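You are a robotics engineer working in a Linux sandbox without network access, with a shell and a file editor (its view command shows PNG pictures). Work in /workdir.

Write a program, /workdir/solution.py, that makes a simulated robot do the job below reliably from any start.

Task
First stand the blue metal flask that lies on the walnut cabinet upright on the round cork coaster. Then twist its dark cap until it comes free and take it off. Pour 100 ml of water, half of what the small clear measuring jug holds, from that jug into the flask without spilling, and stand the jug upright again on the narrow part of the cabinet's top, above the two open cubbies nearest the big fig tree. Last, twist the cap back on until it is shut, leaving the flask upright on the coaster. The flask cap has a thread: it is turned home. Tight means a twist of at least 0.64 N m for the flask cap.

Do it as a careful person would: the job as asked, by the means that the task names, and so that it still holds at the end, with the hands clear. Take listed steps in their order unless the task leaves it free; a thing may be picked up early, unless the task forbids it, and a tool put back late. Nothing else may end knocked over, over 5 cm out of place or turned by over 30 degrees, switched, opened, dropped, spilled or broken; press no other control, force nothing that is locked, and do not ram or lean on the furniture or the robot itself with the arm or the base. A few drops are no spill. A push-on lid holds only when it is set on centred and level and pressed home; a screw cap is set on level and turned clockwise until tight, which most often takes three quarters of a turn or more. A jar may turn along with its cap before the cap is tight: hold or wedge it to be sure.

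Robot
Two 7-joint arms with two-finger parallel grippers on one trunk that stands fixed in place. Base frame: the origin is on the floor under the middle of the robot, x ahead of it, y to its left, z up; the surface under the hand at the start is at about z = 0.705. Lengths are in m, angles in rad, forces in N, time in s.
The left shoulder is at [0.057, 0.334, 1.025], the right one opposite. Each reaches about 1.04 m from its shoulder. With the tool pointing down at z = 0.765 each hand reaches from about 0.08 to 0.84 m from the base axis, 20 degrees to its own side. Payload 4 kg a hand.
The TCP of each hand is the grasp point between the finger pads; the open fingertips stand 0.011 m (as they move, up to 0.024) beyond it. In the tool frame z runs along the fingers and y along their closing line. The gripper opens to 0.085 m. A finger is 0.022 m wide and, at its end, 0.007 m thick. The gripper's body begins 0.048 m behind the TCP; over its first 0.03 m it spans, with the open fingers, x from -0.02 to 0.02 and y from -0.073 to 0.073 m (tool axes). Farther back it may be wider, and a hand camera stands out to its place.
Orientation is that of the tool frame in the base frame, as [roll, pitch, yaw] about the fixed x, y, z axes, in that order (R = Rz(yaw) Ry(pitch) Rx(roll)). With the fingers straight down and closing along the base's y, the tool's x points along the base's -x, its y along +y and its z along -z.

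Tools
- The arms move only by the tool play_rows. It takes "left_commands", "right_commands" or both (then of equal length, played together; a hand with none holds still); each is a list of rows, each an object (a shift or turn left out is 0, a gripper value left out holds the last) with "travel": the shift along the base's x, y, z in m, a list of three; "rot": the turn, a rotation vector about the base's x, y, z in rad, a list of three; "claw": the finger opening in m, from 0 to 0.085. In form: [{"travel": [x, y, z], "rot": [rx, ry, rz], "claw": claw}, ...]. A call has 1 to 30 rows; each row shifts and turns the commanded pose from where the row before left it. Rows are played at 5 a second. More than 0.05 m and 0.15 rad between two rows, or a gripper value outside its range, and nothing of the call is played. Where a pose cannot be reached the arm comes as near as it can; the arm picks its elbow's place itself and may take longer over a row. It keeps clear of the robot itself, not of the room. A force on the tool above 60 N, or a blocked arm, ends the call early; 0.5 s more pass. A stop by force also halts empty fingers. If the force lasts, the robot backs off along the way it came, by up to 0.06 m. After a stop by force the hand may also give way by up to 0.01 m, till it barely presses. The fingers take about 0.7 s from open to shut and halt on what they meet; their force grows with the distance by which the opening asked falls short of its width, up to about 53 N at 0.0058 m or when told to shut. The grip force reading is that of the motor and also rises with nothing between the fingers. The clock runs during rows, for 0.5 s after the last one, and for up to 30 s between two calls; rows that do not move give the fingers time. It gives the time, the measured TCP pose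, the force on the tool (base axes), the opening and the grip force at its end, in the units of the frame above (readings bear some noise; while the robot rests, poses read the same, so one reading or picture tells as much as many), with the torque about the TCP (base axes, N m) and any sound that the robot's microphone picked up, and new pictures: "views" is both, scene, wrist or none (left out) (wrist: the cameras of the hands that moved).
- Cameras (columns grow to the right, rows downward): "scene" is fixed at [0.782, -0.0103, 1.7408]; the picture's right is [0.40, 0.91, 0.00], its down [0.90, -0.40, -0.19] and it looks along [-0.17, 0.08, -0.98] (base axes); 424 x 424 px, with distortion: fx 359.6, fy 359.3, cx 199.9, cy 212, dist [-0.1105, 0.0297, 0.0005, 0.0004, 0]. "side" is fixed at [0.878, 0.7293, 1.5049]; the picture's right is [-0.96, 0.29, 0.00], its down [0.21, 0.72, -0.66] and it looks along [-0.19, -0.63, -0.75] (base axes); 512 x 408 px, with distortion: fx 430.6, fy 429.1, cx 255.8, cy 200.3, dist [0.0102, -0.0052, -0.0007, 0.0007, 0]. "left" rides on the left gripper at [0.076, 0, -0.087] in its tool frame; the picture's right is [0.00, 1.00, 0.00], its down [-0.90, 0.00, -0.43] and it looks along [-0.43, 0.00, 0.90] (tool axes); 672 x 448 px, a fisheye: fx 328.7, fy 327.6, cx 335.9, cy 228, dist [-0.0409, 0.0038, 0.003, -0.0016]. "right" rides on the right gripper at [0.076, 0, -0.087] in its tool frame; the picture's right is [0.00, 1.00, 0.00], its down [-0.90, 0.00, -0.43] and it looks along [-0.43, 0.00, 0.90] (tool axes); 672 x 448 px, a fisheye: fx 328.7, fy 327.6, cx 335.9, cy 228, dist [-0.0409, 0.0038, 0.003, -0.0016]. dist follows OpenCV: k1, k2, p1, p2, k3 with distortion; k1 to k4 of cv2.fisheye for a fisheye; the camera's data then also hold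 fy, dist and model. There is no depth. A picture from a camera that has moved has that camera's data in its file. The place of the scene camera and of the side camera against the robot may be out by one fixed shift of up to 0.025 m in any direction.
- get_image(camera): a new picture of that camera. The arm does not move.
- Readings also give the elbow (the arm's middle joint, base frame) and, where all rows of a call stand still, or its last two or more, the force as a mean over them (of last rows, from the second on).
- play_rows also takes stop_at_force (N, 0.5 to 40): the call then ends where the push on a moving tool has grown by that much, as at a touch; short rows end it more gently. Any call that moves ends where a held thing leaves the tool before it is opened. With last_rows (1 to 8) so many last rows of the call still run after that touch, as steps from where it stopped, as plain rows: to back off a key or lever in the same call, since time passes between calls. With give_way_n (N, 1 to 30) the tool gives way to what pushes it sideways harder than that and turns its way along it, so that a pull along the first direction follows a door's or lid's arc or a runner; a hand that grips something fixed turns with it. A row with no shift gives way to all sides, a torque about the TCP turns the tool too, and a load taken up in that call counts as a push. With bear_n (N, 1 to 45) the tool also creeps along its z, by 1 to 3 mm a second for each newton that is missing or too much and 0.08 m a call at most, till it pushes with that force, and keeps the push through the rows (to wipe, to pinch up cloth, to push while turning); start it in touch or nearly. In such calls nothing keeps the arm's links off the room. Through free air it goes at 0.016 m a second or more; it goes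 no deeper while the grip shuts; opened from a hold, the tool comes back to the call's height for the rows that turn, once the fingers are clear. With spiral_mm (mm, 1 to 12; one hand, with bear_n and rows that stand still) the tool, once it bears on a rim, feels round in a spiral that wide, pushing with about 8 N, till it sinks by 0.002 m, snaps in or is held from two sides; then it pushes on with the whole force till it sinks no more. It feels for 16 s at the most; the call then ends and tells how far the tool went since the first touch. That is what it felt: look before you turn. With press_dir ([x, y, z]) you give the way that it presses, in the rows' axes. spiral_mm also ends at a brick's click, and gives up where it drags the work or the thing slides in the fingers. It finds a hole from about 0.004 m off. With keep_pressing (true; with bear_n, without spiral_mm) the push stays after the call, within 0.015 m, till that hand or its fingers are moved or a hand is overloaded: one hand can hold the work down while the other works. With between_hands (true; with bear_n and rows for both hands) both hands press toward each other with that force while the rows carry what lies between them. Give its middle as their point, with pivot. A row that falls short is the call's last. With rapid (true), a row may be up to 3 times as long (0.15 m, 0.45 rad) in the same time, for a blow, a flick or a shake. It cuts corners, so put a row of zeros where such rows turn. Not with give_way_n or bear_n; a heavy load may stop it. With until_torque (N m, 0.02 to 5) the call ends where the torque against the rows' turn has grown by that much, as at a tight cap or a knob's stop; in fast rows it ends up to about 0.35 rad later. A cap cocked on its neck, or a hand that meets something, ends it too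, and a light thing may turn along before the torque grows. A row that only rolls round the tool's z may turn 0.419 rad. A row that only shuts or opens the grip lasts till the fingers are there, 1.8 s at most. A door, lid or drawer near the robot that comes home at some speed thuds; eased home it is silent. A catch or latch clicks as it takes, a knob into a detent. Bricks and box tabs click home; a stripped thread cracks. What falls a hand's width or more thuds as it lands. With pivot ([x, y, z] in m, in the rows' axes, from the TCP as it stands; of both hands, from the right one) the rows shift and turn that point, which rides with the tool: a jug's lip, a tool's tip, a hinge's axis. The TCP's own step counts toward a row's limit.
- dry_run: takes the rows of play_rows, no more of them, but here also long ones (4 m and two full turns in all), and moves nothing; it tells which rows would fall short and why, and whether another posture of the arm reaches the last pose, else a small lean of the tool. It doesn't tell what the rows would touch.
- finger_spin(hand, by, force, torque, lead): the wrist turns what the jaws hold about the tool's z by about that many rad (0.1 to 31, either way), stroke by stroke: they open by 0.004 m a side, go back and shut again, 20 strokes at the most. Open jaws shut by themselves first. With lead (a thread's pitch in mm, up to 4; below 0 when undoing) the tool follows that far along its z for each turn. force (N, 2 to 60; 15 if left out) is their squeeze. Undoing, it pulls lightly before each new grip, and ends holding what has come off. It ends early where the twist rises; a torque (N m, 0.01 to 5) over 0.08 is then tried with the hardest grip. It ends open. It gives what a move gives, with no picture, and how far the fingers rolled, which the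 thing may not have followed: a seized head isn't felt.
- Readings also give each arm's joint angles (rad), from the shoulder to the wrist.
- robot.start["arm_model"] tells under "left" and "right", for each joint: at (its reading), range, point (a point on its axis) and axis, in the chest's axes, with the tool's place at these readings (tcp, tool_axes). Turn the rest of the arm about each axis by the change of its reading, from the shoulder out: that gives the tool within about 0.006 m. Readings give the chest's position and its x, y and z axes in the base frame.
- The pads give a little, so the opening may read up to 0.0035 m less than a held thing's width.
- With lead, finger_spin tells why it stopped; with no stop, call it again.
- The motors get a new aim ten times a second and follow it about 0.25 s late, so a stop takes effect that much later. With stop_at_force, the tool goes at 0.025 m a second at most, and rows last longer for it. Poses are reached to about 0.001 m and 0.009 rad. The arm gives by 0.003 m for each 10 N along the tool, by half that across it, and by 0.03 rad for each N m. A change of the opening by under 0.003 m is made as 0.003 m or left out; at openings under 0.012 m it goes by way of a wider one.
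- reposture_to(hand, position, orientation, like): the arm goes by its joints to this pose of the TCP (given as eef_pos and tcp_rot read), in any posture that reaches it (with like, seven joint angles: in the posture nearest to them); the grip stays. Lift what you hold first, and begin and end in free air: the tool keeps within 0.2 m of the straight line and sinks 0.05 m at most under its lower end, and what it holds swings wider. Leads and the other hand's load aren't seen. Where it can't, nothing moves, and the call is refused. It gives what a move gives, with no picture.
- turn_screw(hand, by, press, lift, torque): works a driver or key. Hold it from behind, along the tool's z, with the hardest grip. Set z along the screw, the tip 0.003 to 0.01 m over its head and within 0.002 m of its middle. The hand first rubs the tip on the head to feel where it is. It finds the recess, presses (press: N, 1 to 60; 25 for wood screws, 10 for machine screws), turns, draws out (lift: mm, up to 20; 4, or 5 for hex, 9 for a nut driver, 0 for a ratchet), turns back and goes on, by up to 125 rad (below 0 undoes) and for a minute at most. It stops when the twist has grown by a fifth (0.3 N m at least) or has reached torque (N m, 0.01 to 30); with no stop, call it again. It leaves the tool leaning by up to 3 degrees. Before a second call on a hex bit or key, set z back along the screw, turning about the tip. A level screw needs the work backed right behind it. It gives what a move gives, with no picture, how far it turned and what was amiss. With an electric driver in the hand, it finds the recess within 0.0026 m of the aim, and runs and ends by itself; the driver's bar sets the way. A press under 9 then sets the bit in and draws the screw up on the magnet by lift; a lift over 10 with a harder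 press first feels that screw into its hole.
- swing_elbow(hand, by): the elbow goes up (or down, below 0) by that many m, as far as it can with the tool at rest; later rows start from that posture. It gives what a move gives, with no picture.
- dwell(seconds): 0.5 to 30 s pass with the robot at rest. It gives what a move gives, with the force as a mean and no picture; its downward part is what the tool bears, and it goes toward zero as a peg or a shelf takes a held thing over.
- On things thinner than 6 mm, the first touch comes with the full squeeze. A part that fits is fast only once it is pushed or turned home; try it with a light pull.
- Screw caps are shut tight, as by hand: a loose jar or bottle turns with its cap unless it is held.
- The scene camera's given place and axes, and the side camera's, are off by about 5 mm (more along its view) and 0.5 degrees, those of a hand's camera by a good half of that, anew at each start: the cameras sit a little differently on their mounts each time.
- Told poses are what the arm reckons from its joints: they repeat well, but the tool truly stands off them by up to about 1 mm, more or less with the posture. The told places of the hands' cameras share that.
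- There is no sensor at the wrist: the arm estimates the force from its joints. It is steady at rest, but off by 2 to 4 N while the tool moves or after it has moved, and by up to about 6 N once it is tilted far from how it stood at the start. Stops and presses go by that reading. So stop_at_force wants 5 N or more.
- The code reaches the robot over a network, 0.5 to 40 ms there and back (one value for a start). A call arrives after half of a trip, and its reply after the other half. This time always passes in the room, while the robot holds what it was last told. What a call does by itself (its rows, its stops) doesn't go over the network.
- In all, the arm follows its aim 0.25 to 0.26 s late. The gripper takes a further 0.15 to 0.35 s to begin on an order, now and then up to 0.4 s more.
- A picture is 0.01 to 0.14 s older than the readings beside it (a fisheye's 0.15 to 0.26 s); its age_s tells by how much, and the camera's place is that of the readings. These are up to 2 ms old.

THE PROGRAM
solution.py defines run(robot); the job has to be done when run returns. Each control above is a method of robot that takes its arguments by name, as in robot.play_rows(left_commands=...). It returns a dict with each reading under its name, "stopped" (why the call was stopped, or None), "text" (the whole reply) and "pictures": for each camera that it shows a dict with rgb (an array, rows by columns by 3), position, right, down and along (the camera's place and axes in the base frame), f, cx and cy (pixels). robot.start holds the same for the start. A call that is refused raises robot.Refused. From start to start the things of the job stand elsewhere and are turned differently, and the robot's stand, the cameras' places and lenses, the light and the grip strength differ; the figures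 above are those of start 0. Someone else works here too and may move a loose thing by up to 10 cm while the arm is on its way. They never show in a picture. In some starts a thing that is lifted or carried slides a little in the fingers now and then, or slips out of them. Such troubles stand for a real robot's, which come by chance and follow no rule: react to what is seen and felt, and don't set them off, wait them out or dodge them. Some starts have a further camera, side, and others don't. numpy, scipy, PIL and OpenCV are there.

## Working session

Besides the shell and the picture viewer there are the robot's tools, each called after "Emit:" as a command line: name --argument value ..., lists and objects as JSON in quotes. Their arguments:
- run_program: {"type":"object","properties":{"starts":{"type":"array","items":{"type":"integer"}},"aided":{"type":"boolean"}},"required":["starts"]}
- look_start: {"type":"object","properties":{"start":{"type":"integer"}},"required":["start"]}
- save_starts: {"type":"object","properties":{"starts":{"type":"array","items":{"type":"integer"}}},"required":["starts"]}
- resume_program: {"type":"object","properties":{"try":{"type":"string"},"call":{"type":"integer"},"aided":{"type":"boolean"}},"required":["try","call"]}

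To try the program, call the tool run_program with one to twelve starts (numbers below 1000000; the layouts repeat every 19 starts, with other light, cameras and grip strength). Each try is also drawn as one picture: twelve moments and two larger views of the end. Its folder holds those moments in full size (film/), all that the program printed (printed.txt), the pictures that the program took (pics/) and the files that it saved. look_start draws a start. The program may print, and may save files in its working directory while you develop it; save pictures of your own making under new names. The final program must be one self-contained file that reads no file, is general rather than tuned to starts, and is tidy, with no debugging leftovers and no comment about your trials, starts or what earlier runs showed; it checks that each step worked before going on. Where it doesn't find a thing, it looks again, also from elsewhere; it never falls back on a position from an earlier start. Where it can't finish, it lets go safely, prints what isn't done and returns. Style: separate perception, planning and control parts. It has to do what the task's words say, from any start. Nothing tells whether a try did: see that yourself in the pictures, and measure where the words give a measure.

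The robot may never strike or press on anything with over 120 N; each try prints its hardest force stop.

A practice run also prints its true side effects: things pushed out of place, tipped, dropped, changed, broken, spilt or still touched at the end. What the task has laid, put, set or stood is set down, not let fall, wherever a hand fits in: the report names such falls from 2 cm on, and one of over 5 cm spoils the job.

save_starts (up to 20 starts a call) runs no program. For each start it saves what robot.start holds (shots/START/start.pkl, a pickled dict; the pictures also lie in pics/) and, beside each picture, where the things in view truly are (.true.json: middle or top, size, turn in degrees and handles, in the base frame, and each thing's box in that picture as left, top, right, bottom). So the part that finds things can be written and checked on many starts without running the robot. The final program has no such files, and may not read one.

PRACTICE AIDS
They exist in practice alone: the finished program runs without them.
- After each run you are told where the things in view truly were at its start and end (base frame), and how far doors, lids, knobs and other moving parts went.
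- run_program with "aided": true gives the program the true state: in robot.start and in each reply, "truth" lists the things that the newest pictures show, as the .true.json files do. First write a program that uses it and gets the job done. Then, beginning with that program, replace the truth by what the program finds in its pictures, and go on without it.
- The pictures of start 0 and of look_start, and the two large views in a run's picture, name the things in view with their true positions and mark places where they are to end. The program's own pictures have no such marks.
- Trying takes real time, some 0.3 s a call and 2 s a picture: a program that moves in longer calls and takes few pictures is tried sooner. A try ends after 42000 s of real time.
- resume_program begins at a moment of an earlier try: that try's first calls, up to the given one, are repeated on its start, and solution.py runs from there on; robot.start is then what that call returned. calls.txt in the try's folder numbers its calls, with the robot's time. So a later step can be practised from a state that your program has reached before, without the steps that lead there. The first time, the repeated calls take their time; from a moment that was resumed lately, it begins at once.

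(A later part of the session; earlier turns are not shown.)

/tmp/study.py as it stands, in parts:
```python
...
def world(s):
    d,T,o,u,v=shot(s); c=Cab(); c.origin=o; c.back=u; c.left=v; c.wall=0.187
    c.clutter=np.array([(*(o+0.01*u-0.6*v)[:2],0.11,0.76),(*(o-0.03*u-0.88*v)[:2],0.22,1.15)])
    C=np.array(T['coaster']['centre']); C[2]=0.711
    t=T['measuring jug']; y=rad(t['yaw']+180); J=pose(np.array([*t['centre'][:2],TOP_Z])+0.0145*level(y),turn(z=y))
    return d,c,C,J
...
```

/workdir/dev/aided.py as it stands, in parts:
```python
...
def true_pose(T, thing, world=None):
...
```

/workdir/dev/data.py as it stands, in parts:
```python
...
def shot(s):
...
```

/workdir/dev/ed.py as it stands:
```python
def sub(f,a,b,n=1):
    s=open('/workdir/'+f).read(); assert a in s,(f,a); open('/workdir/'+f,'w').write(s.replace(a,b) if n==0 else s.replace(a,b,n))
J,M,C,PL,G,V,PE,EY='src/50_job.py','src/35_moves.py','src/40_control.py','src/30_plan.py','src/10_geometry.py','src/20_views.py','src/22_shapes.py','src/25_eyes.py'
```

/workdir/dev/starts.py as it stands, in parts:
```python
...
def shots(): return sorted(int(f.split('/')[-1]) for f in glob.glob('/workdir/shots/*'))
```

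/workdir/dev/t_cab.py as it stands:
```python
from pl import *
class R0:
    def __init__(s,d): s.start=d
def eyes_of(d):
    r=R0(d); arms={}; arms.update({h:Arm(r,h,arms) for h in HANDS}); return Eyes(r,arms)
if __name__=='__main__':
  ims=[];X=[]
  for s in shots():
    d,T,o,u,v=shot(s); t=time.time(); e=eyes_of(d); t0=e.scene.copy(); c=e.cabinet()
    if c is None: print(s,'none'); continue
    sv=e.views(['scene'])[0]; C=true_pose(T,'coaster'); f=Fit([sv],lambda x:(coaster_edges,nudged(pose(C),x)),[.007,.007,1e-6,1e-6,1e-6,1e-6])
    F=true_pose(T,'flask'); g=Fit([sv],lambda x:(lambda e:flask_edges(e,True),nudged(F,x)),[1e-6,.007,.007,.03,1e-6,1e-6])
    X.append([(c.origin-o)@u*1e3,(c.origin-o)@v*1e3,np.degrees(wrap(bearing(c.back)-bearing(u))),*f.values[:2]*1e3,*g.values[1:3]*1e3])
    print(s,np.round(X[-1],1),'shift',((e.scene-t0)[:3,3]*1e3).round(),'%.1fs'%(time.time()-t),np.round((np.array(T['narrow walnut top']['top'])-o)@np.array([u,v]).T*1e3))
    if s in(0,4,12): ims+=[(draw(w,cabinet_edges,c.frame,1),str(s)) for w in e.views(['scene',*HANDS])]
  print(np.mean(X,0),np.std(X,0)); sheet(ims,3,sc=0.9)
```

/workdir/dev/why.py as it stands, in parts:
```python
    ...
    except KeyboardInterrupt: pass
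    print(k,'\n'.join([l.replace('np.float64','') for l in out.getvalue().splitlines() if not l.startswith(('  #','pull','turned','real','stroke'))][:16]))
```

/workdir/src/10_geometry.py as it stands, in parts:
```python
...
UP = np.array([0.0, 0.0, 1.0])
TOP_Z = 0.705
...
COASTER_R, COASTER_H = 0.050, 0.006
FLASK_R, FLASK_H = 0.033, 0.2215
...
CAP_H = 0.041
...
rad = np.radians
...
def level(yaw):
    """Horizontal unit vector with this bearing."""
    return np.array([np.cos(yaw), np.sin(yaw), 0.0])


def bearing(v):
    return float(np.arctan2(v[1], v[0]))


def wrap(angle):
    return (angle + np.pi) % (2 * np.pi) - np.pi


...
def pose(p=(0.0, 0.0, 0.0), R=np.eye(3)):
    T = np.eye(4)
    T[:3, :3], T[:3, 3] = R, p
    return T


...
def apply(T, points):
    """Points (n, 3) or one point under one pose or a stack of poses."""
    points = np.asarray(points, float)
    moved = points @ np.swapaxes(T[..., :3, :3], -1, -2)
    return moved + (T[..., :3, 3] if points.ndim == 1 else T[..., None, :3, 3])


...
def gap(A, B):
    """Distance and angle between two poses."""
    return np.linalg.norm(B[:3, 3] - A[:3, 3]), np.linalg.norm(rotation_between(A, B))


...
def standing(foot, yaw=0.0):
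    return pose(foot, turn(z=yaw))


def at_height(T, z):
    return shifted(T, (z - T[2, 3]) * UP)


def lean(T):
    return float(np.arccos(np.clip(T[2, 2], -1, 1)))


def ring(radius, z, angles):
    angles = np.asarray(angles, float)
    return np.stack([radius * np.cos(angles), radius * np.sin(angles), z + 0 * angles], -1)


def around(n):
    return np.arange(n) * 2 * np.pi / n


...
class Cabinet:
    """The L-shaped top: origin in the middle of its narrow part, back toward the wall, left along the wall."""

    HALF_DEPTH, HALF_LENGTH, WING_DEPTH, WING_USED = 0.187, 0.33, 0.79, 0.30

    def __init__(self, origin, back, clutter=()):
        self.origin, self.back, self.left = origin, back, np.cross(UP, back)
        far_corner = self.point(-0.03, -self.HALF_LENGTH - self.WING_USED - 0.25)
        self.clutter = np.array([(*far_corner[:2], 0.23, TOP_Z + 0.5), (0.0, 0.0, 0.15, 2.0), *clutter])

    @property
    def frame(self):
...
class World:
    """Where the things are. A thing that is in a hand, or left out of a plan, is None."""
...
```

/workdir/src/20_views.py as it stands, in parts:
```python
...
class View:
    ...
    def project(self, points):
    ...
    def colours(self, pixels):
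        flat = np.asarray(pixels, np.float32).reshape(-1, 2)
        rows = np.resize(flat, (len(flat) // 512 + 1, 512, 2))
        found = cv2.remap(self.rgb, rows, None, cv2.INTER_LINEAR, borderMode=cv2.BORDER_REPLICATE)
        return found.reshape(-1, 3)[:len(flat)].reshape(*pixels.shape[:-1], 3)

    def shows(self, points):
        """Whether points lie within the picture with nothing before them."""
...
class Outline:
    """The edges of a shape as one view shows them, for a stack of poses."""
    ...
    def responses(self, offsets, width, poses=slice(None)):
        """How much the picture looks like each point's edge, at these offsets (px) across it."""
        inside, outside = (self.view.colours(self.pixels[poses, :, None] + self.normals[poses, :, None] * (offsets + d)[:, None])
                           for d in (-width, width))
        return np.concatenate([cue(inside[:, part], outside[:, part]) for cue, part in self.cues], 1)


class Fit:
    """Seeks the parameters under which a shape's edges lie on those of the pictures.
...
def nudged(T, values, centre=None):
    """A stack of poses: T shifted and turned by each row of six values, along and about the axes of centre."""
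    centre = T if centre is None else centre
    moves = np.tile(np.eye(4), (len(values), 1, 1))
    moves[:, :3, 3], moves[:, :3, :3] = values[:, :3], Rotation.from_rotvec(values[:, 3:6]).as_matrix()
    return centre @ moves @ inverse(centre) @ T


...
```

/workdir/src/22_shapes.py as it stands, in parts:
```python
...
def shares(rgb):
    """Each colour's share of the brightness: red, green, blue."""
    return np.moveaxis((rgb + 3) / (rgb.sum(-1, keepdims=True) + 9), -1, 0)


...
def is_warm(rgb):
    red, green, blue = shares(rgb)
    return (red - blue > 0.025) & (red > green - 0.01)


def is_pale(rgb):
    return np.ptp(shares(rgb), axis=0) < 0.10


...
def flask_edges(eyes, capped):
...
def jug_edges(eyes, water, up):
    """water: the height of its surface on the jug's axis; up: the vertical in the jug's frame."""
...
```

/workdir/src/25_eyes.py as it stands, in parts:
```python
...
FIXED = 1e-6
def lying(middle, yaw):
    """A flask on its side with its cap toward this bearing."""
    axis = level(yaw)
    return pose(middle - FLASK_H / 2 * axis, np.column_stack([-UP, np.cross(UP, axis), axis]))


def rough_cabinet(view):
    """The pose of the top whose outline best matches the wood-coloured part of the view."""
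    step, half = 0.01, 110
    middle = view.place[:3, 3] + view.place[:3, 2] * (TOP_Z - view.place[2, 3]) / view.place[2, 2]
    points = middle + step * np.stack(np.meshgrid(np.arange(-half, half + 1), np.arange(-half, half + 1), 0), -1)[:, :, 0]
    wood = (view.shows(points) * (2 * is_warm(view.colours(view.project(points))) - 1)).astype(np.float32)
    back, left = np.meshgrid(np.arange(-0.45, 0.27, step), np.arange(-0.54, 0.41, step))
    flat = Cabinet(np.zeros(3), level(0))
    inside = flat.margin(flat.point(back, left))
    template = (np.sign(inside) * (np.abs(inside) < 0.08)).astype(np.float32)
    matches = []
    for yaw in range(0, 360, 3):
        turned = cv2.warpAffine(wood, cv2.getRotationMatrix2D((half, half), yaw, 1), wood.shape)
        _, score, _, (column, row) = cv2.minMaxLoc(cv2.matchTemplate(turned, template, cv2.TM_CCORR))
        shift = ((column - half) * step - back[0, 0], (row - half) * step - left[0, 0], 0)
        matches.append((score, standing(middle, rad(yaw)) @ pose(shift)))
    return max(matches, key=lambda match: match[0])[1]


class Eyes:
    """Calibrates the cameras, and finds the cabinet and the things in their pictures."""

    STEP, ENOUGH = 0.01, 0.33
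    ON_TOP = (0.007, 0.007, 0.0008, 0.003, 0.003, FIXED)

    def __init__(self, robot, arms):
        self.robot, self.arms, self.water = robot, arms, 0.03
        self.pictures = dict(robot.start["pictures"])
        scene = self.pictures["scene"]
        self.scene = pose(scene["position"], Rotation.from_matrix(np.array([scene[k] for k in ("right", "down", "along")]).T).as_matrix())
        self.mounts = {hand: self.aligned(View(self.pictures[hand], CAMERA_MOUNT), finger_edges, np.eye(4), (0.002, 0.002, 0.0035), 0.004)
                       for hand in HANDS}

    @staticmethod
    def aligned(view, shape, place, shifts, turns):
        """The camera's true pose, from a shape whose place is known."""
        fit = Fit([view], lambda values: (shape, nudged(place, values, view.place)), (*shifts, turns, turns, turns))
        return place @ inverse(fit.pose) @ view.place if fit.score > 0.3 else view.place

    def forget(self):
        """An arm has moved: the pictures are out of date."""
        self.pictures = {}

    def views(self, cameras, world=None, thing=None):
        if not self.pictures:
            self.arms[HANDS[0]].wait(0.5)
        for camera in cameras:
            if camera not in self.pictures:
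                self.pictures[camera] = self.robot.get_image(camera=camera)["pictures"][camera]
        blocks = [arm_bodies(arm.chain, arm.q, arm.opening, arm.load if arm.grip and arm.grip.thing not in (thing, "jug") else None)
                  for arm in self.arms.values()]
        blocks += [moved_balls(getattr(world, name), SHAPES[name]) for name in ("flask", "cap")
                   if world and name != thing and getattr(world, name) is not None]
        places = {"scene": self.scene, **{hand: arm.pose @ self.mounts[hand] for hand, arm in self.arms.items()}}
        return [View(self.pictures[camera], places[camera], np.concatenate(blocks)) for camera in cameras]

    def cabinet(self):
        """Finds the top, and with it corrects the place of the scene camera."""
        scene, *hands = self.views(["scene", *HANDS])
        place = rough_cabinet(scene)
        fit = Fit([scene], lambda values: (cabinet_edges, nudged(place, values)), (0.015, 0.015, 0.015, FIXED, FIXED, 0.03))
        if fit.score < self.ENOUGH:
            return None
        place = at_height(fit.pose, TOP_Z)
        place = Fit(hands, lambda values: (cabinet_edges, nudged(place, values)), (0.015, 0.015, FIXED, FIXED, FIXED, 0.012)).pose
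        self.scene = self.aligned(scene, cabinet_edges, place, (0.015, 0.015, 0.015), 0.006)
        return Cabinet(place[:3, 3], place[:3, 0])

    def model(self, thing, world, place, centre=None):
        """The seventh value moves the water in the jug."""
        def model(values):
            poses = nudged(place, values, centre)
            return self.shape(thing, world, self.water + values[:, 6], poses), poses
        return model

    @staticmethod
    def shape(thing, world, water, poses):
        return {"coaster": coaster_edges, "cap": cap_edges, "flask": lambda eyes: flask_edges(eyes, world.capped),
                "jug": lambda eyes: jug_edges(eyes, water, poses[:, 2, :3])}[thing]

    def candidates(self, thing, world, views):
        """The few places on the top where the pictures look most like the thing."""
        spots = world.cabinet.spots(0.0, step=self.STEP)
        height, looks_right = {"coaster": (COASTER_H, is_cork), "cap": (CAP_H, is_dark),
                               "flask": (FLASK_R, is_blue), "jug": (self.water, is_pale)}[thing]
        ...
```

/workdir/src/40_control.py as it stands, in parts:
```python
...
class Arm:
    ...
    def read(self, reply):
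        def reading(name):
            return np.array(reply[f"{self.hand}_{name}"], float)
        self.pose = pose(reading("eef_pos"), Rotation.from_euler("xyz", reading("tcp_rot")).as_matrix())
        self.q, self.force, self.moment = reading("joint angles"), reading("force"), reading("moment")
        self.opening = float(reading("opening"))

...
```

```bash
cd /workdir && python3 - <<'E'
import sys; sys.path.insert(0,'dev')
from ed import *
sub(G,"0.187, 0.33, 0.79, 0.30","0.188, 0.331, 0.79, 0.30")
s=open(EY).read()
s=s[:s.index('    def model(self')]+'''    @staticmethod
    def shape(thing, world, water, poses):
        return {"coaster": coaster_edges, "cap": cap_edges, "flask": lambda eyes: flask_edges(eyes, world.capped),
                "jug": lambda eyes: jug_edges(eyes, water, poses[:, 2, :3])}[thing]

    def fit(self, thing, world, views, place, spreads, centre=None):
        """The thing's pose near this place; for the jug, a seventh value moves the water in it."""
        def model(values):
            poses = nudged(place, values, centre)
            return self.shape(thing, world, self.water + values[:, 6], poses), poses
        return Fit(views, model, (*spreads, 0.007 if thing == "jug" else FIXED))

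    def fit_on_top(self, thing, world, views, place):
        middle = apply(place, (0, 0, FLASK_H / 2)) if lean(place) > rad(45) else place[:3, 3]
        yaw = 0.15 if thing == "jug" or lean(place) > rad(45) else FIXED
        return self.fit(thing, world, views, place, (0.007, 0.007, 0.0008, 0.002, 0.002, yaw), pose(middle))

    def hypotheses(self, thing, world, views):
        """Places on the top at which the pictures show the thing's colour."""
        spots = world.cabinet.spots(0.0, step=self.STEP)

        def coloured(test, *points):
            votes = [np.where(view.shows(p), 2 * test(view.colours(view.project(p))) - 1, 0) for view in views for p in points]
            return np.sum(votes, 0) > 0.5 * np.sum(np.abs(votes), 0)
        if thing != "flask":
            test, height = {"coaster": (is_cork, COASTER_H), "cap": (is_dark, CAP_H), "jug": (is_pale, self.water)}[thing]
            probes = (spots + offset for offset in ring(0.02, height, around(5)))
            return [pose(spot + (thing == "coaster") * COASTER_H * UP) for spot in spots[coloured(test, *probes)]]
        places = [resting(spot, world) for spot in spots[coloured(is_blue, *(spots + z * UP for z in (0.08, 0.11, 0.14, 0.16)))]]
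        middles = spots + FLASK_R * UP
        middles = middles[coloured(is_blue, middles)]
        for yaw in around(36):
            probes = (middles + offset * level(yaw) for offset in (-0.08, -0.05, 0.03, 0.06, 0.09))
            places += [lying(middle, yaw) for middle in middles[coloured(is_blue, *probes)]]
        return places

    def candidates(self, thing, world, views):
        """The few places at which the pictures look most like the thing."""
        places = np.array(self.hypotheses(thing, world, views))
        if not len(places):
            return []
        total, count = np.zeros((2, len(places)))
        for view, part in itertools.product(views, np.array_split(np.arange(len(places)), len(places) // 200 + 1)):
            outline = Outline(view, self.shape(thing, world, np.full(len(part), self.water), places[part]), places[part])
            width = 0.7 * self.STEP * view.focal[0] / np.median(np.linalg.norm(places[part, :3, 3] - view.place[:3, 3], axis=1))
            total[part] += (np.tanh(outline.responses(np.zeros(1), width)[..., 0]) * outline.shown).sum(1)
            count[part] += outline.shown.sum(1)
        chosen = []
        for place in places[np.argsort(-total / (count + 20))]:
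            if len(chosen) < 4 and all(max(np.divide(gap(place, other), (0.025, 0.4))) > 1 for other in chosen):
                chosen.append(place)
        return chosen

    def locate(self, thing, world, cameras):
        """Where a thing stands or lies on the top, or None if these cameras do not show it well enough."""
        views, known = self.views(cameras, world, thing), getattr(world, thing)
        places = self.candidates(thing, world, views)
        if known is not None:
            places.append(pose(known) if thing == "coaster" else known)
        fit = max((self.fit_on_top(thing, world, views, place) for place in places), key=lambda fit: fit.score, default=None)
        if fit and thing == "jug":
            turned = [self.fit_on_top(thing, world, views, standing(fit.pose[:3, 3], yaw)) for yaw in around(18)]
            fit = max([fit, *turned], key=lambda fit: fit.score)
        self.last = fit
        if fit is None or fit.score < self.ENOUGH:
            return None
        fit = self.fit_on_top(thing, world, views, settled(thing, fit.pose, world))
        found = settled(thing, fit.pose, world)
        return found[:3, 3] if thing == "coaster" else found

    def track(self, thing, world, arm, cameras):
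        """The pose of a held thing, which may have slid along the finger pads, or None."""
        views = self.views(cameras, world, thing)
        fits = [self.fit(thing, world, views, nudged(arm.held, np.array([[0, 0, 0, 0, swing, 0]]), arm.pose)[0],
                         (0.008, 0.001, 0.008, 0.02, 0.1, 0.02), arm.pose) for swing in (0.0, -0.2, 0.2)]
        self.last = fit = max(fits, key=lambda fit: fit.score)
        return fit.pose if fit.score > self.ENOUGH else None
'''
s=s.replace('''def rough_cabinet(view):''','''def resting(foot, world):
    """An upright flask here, on the coaster or beside it."""
    raised = world.coaster is not None and np.linalg.norm((foot - world.coaster)[:2]) < COASTER_R
    return at_height(pose(foot), TOP_Z + raised * COASTER_H)


def settled(thing, place, world):
    """A measured pose, brought to rest on the top."""
    if lean(place) > rad(45):
        return lying(at_height(place @ pose(FLASK_H / 2 * UP), TOP_Z + FLASK_R)[:3, 3], bearing(place[:3, 2]))
    if thing == "flask":
        return resting(apply(place, 0.1 * UP), world)
    return at_height(standing(place[:3, 3], (thing == "jug") * bearing(place[:3, 0])), TOP_Z + (thing == "coaster") * COASTER_H)


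def rough_cabinet(view):''').replace('''    ON_TOP = (0.007, 0.007, 0.0008, 0.003, 0.003, FIXED)
''','')
open(EY,'w').write(s)
sub(PE,'''def is_pale(rgb):''','''def is_cork(rgb):
    red, _, blue = shares(rgb)
    return is_warm(rgb) & (red - blue > 0.08)


def is_dark(rgb):
    return ~is_cork(rgb) & (rgb.max(-1) < 80)


def is_pale(rgb):''')
E
cat > dev/t_start.py <<'E'
from t_cab import *
def err(th,found,T):
    if found is None: return None
    t=true_pose(T,th)
    if th=='coaster': return ((found-t)[:2]*1e3).round(1).tolist()
    m=(0,0,0.11) if th=='flask' else (0,0,0)
    a=wrap(bearing(found[:3,0])-bearing(t[:3,0])) if th=='jug' else np.arccos(np.clip(found[:3,2]@t[:3,2],-1,1))
    return ((apply(found,m)-apply(t,m))[:2]*1e3).round(1).tolist()+[round(np.degrees(a),1)]
if __name__=='__main__':
  cams=sys.argv[1].split(',')
  for s in (list(map(int,sys.argv[2:])) or shots()):
    d,T,o,u,v=shot(s); e=eyes_of(d); W=World(e.cabinet()); out=''
    for th in('coaster','flask','jug'):
        t=time.time(); f=e.locate(th,W,cams); setattr(W,th,f); out+=' | %s %s %.2f n%d %.1fs'%(th[0],err(th,f,T),e.last.score if e.last else 0,e.last.count if e.last else 0,time.time()-t)
    print(s,out.replace('np.float64',''),flush=True)
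E
cd dev; export OMP_NUM_THREADS=1 OPENBLAS_NUM_THREADS=1; (python3 t_start.py scene $(seq 0 19) > /tmp/a.txt & python3 t_start.py scene $(seq 20 39) >/tmp/b.txt; wait); cat /tmp/a.txt /tmp/b.txt
```

```text
0  | c [-0.3, -0.7] 0.72 n48 0.3s | f [0.1, -2.0, (0.8)] 0.71 n86 0.3s | j [1.4, 0.4, (0.1)] 0.73 n176 1.6s
1  | c [-0.5, 3.1] 0.75 n48 0.3s | f [-0.1, 2.4, (0.7)] 0.74 n86 0.4s | j [-0.2, 4.8, (1.0)] 0.51 n174 1.8s
2  | c [6.9, 8.9] 0.77 n48 0.4s | f [-4.7, 5.2, (179.3)] 0.72 n86 0.4s | j [2.9, 11.2, (0.7)] 0.69 n174 1.6s
3  | c [-2.1, 3.9] 0.73 n48 0.4s | f [-2.2, 1.7, (0.7)] 0.76 n86 0.4s | j [-2.3, 3.3, (-0.7)] 0.71 n174 1.6s
4  | c [0.7, -2.9] 0.77 n48 0.2s | f [2.8, -5.3, (0.9)] 0.76 n86 0.5s | j [-0.4, -5.3, (-0.6)] 0.77 n174 2.2s
5  | c [-4.7, 2.2] 0.75 n48 0.1s | f [-4.2, 1.4, (0.0)] 0.73 n86 1.0s | j [-327.0, -36.4, (109.8)] 0.33 n147 2.3s
6  | c [-2.7, 3.2] 0.76 n48 0.4s | f [-1.2, 1.9, (0.3)] 0.74 n86 0.4s | j [-0.3, 4.5, (1.2)] 0.72 n174 1.4s
7  | c [2.1, 2.6] 0.78 n48 0.3s | f [1.7, 1.6, (0.3)] 0.75 n86 0.3s | j [0.7, 5.3, (0.6)] 0.69 n174 1.6s
8  | c [0.5, 2.3] 0.75 n48 0.3s | f [0.4, 0.3, (0.2)] 0.75 n86 0.4s | j [-2.2, 3.8, (0.2)] 0.71 n174 1.3s
9  | c [-2.7, 1.8] 0.76 n48 0.3s | f [-1.6, 1.3, (0.9)] 0.71 n86 0.3s | j [-1.8, 2.9, (0.9)] 0.72 n176 1.3s
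10  | c [-3.5, 2.2] 0.77 n48 0.2s | f [-1.6, 1.2, (0.8)] 0.72 n86 0.5s | j [-2.8, 4.2, (0.1)] 0.71 n174 1.8s
11  | c [-3.9, 1.7] 0.79 n48 0.2s | f [-2.2, 0.9, (0.5)] 0.73 n86 0.3s | j [-3.4, 3.7, (0.3)] 0.76 n176 1.9s
12  | c [-4.9, -3.1] 0.78 n48 0.4s | f [-3.8, -4.5, (0.5)] 0.76 n86 0.3s | j [-4.4, -0.3, (9.2)] 0.56 n176 1.1s
13  | c [-4.5, 1.5] 0.77 n48 0.2s | f [-13.7, -1.4, (179.0)] 0.69 n86 0.3s | j [-5.3, 3.2, (-0.1)] 0.70 n176 1.7s
14  | c [-0.5, 1.7] 0.77 n48 0.3s | f [-0.2, 1.0, (0.8)] 0.75 n86 0.4s | j [-2.1, 3.3, (-0.5)] 0.68 n174 1.6s
15  | c [-8.1, -7.6] 0.75 n48 0.3s | f [-5.9, -4.4, (0.4)] 0.74 n123 0.6s | j [-7.2, -7.2, (1.4)] 0.61 n174 1.5s
16  | c [1.0, 6.6] 0.78 n48 0.3s | f [0.3, 5.8, (0.4)] 0.72 n86 0.3s | j [2.3, 8.5, (-1.3)] 0.62 n174 1.6s
17  | c [-1.9, -2.1] 0.76 n48 0.3s | f [-0.7, -3.4, (0.4)] 0.75 n86 0.3s | j [-1.4, 1.0, (-0.3)] 0.71 n174 1.3s
18  | c [-2.7, -3.2] 0.78 n48 0.3s | f [-2.8, -4.7, (0.7)] 0.70 n86 0.4s | j [-2.8, -0.7, (1.9)] 0.79 n176 1.4s
19  | c [-0.0, 5.6] 0.77 n48 0.2s | f [-11.6, 3.4, (179.7)] 0.70 n86 0.3s | j [1.3, 9.0, (0.4)] 0.74 n176 1.7s
20  | c [-3.9, 3.5] 0.77 n48 0.3s | f [-13.2, 1.1, (179.4)] 0.72 n86 0.3s | j [-2.9, 4.6, (1.2)] 0.65 n174 1.4s
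21  | c [-3.1, -0.1] 0.76 n48 0.5s | f [-1.1, -0.5, (0.8)] 0.73 n123 0.5s | j [-1.9, -0.8, (0.4)] 0.67 n174 1.5s
22  | c [-1.9, 6.3] 0.75 n48 0.4s | f [-12.2, 2.0, (179.7)] 0.70 n86 0.3s | j [-3.7, 5.8, (0.1)] 0.73 n176 1.5s
23  | c [-1.2, 3.0] 0.75 n48 0.4s | f [-0.4, 0.7, (0.5)] 0.74 n86 0.4s | j [-0.7, 3.1, (-0.0)] 0.76 n174 1.7s
24  | c [-3.8, -3.3] 0.77 n48 0.4s | f [-2.0, -3.8, (1.0)] 0.72 n86 0.3s | j [-4.9, 0.4, (0.7)] 0.67 n176 1.4s
25  | c [-4.4, 2.2] 0.78 n48 0.4s | f [-2.3, -0.1, (0.9)] 0.71 n86 0.4s | j [-2.6, 4.9, (-0.5)] 0.82 n174 1.5s
26  | c [-1.4, -0.9] 0.77 n48 0.3s | f [-11.6, -2.6, (179.2)] 0.74 n86 0.3s | j [-0.7, -1.0, (1.1)] 0.69 n148 1.6s
27  | c [-6.9, -10.6] 0.76 n48 0.4s | f [-7.1, -5.7, (0.8)] 0.69 n123 0.4s | j [-4.8, -10.3, (0.0)] 0.64 n174 1.0s
28  | c [-3.0, 4.1] 0.76 n48 0.5s | f [-1.6, 3.2, (0.9)] 0.71 n86 0.4s | j [-2.6, 6.6, (-0.2)] 0.73 n176 1.3s
29  | c [-5.9, 5.0] 0.78 n48 0.4s | f [-3.4, 3.6, (0.7)] 0.71 n86 0.4s | j [-4.4, 7.0, (0.2)] 0.75 n174 1.3s
30  | c [-5.6, 0.7] 0.78 n48 0.3s | f [-13.6, -0.4, (179.3)] 0.75 n86 0.3s | j [-6.2, 3.5, (-0.4)] 0.69 n174 1.5s
31  | c [-2.5, -1.9] 0.78 n48 0.3s | f [-7.1, -9.4, (178.9)] 0.72 n86 0.3s | j [-1.4, -0.7, (-0.3)] 0.64 n174 1.6s
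32  | c [-3.4, 5.2] 0.78 n48 0.3s | f [-13.3, 2.1, (179.4)] 0.66 n86 0.3s | j [-4.3, 6.4, (0.5)] 0.71 n174 1.3s
33  | c [-2.8, 3.6] 0.78 n48 0.3s | f [-3.2, 2.0, (0.6)] 0.73 n86 0.4s | j [-3.3, 5.4, (0.3)] 0.72 n174 1.4s
34  | c [-2.5, 3.9] 0.68 n48 0.3s | f [-2.2, 1.3, (0.5)] 0.75 n86 0.3s | j [-2.7, 4.8, (-1.3)] 0.62 n174 1.7s
35  | c [-2.1, 3.3] 0.77 n48 0.3s | f [-2.8, 2.1, (0.6)] 0.66 n86 0.3s | j [-3.2, 4.5, (-0.2)] 0.66 n176 1.5s
36  | c [-0.9, -0.1] 0.78 n48 0.4s | f [-10.6, -2.6, (179.4)] 0.76 n86 0.3s | j [1.3, 0.5, (-0.0)] 0.81 n148 1.2s
37  | c [-1.1, 2.7] 0.78 n48 0.3s | f [-0.7, 2.4, (0.8)] 0.73 n86 0.4s | j [-2.1, 4.9, (0.1)] 0.66 n174 1.4s
38  | c [-1.5, 4.6] 0.76 n48 0.2s | f [-2.8, 3.8, (0.2)] 0.71 n86 0.5s | j [-1.4, 7.5, (-0.1)] 0.69 n174 1.8s
39  | c [-1.0, 2.9] 0.77 n48 0.3s | f [-10.6, 0.5, (179.4)] 0.72 n86 0.3s | j [-0.4, 4.2, (1.0)] 0.66 n174 1.5s
```

```bash
cd /workdir && wc -l src/* && cat build.sh && ls dev runs | head -120
```

```text
   13 src/00_head.py
  194 src/10_geometry.py
  156 src/20_views.py
  188 src/22_shapes.py
  172 src/25_eyes.py
  267 src/30_plan.py
  269 src/35_moves.py
  135 src/40_control.py
  406 src/50_job.py
 1800 total
#!/bin/bash
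# build.sh [dev files..] : solution.py = src parts (+ dev parts)
cd /workdir; python3 - "$@" <<'P'
import sys,glob
parts=sorted(glob.glob('src/[0-9]*.py'))+sys.argv[1:]
open('solution.py','w').write('\n\n\n'.join(open(p).read().strip('\n') for p in parts).replace('Rotation\n\n\n#','Rotation\n\n#')+'\n')
P
python3 -m py_compile solution.py && wc -l solution.py
dev:
C.pkl
aided.py
cam.py
data.py
e1.py
e2.py
e3.py
e4.py
e5.py
e6.py
ed.py
ex.py
fingers.py
fingers_ba.py
kin.py
lib0.py
looks.py
mock.py
mocks.sh
pl.py
sheet.py
shp.py
starts.py
study.py
t_cab.py
t_cab2.py
t_start.py
torque.py
tune.py
tune2.py
why.py

runs:
002_start0
003_start0
004_start0
005_start0
006_start0
007_start0
008_start0
009_start0
010_start0
011_start19
011_start21
011_start24
012_start19
012_start21
012_start24
013_start39
013_start41
013_start42
013_start44
013_start45
013_start47
013_start48
013_start50
013_start51
013_start53
013_start55
013_start56
014_start24
014_start43
014_start56
```

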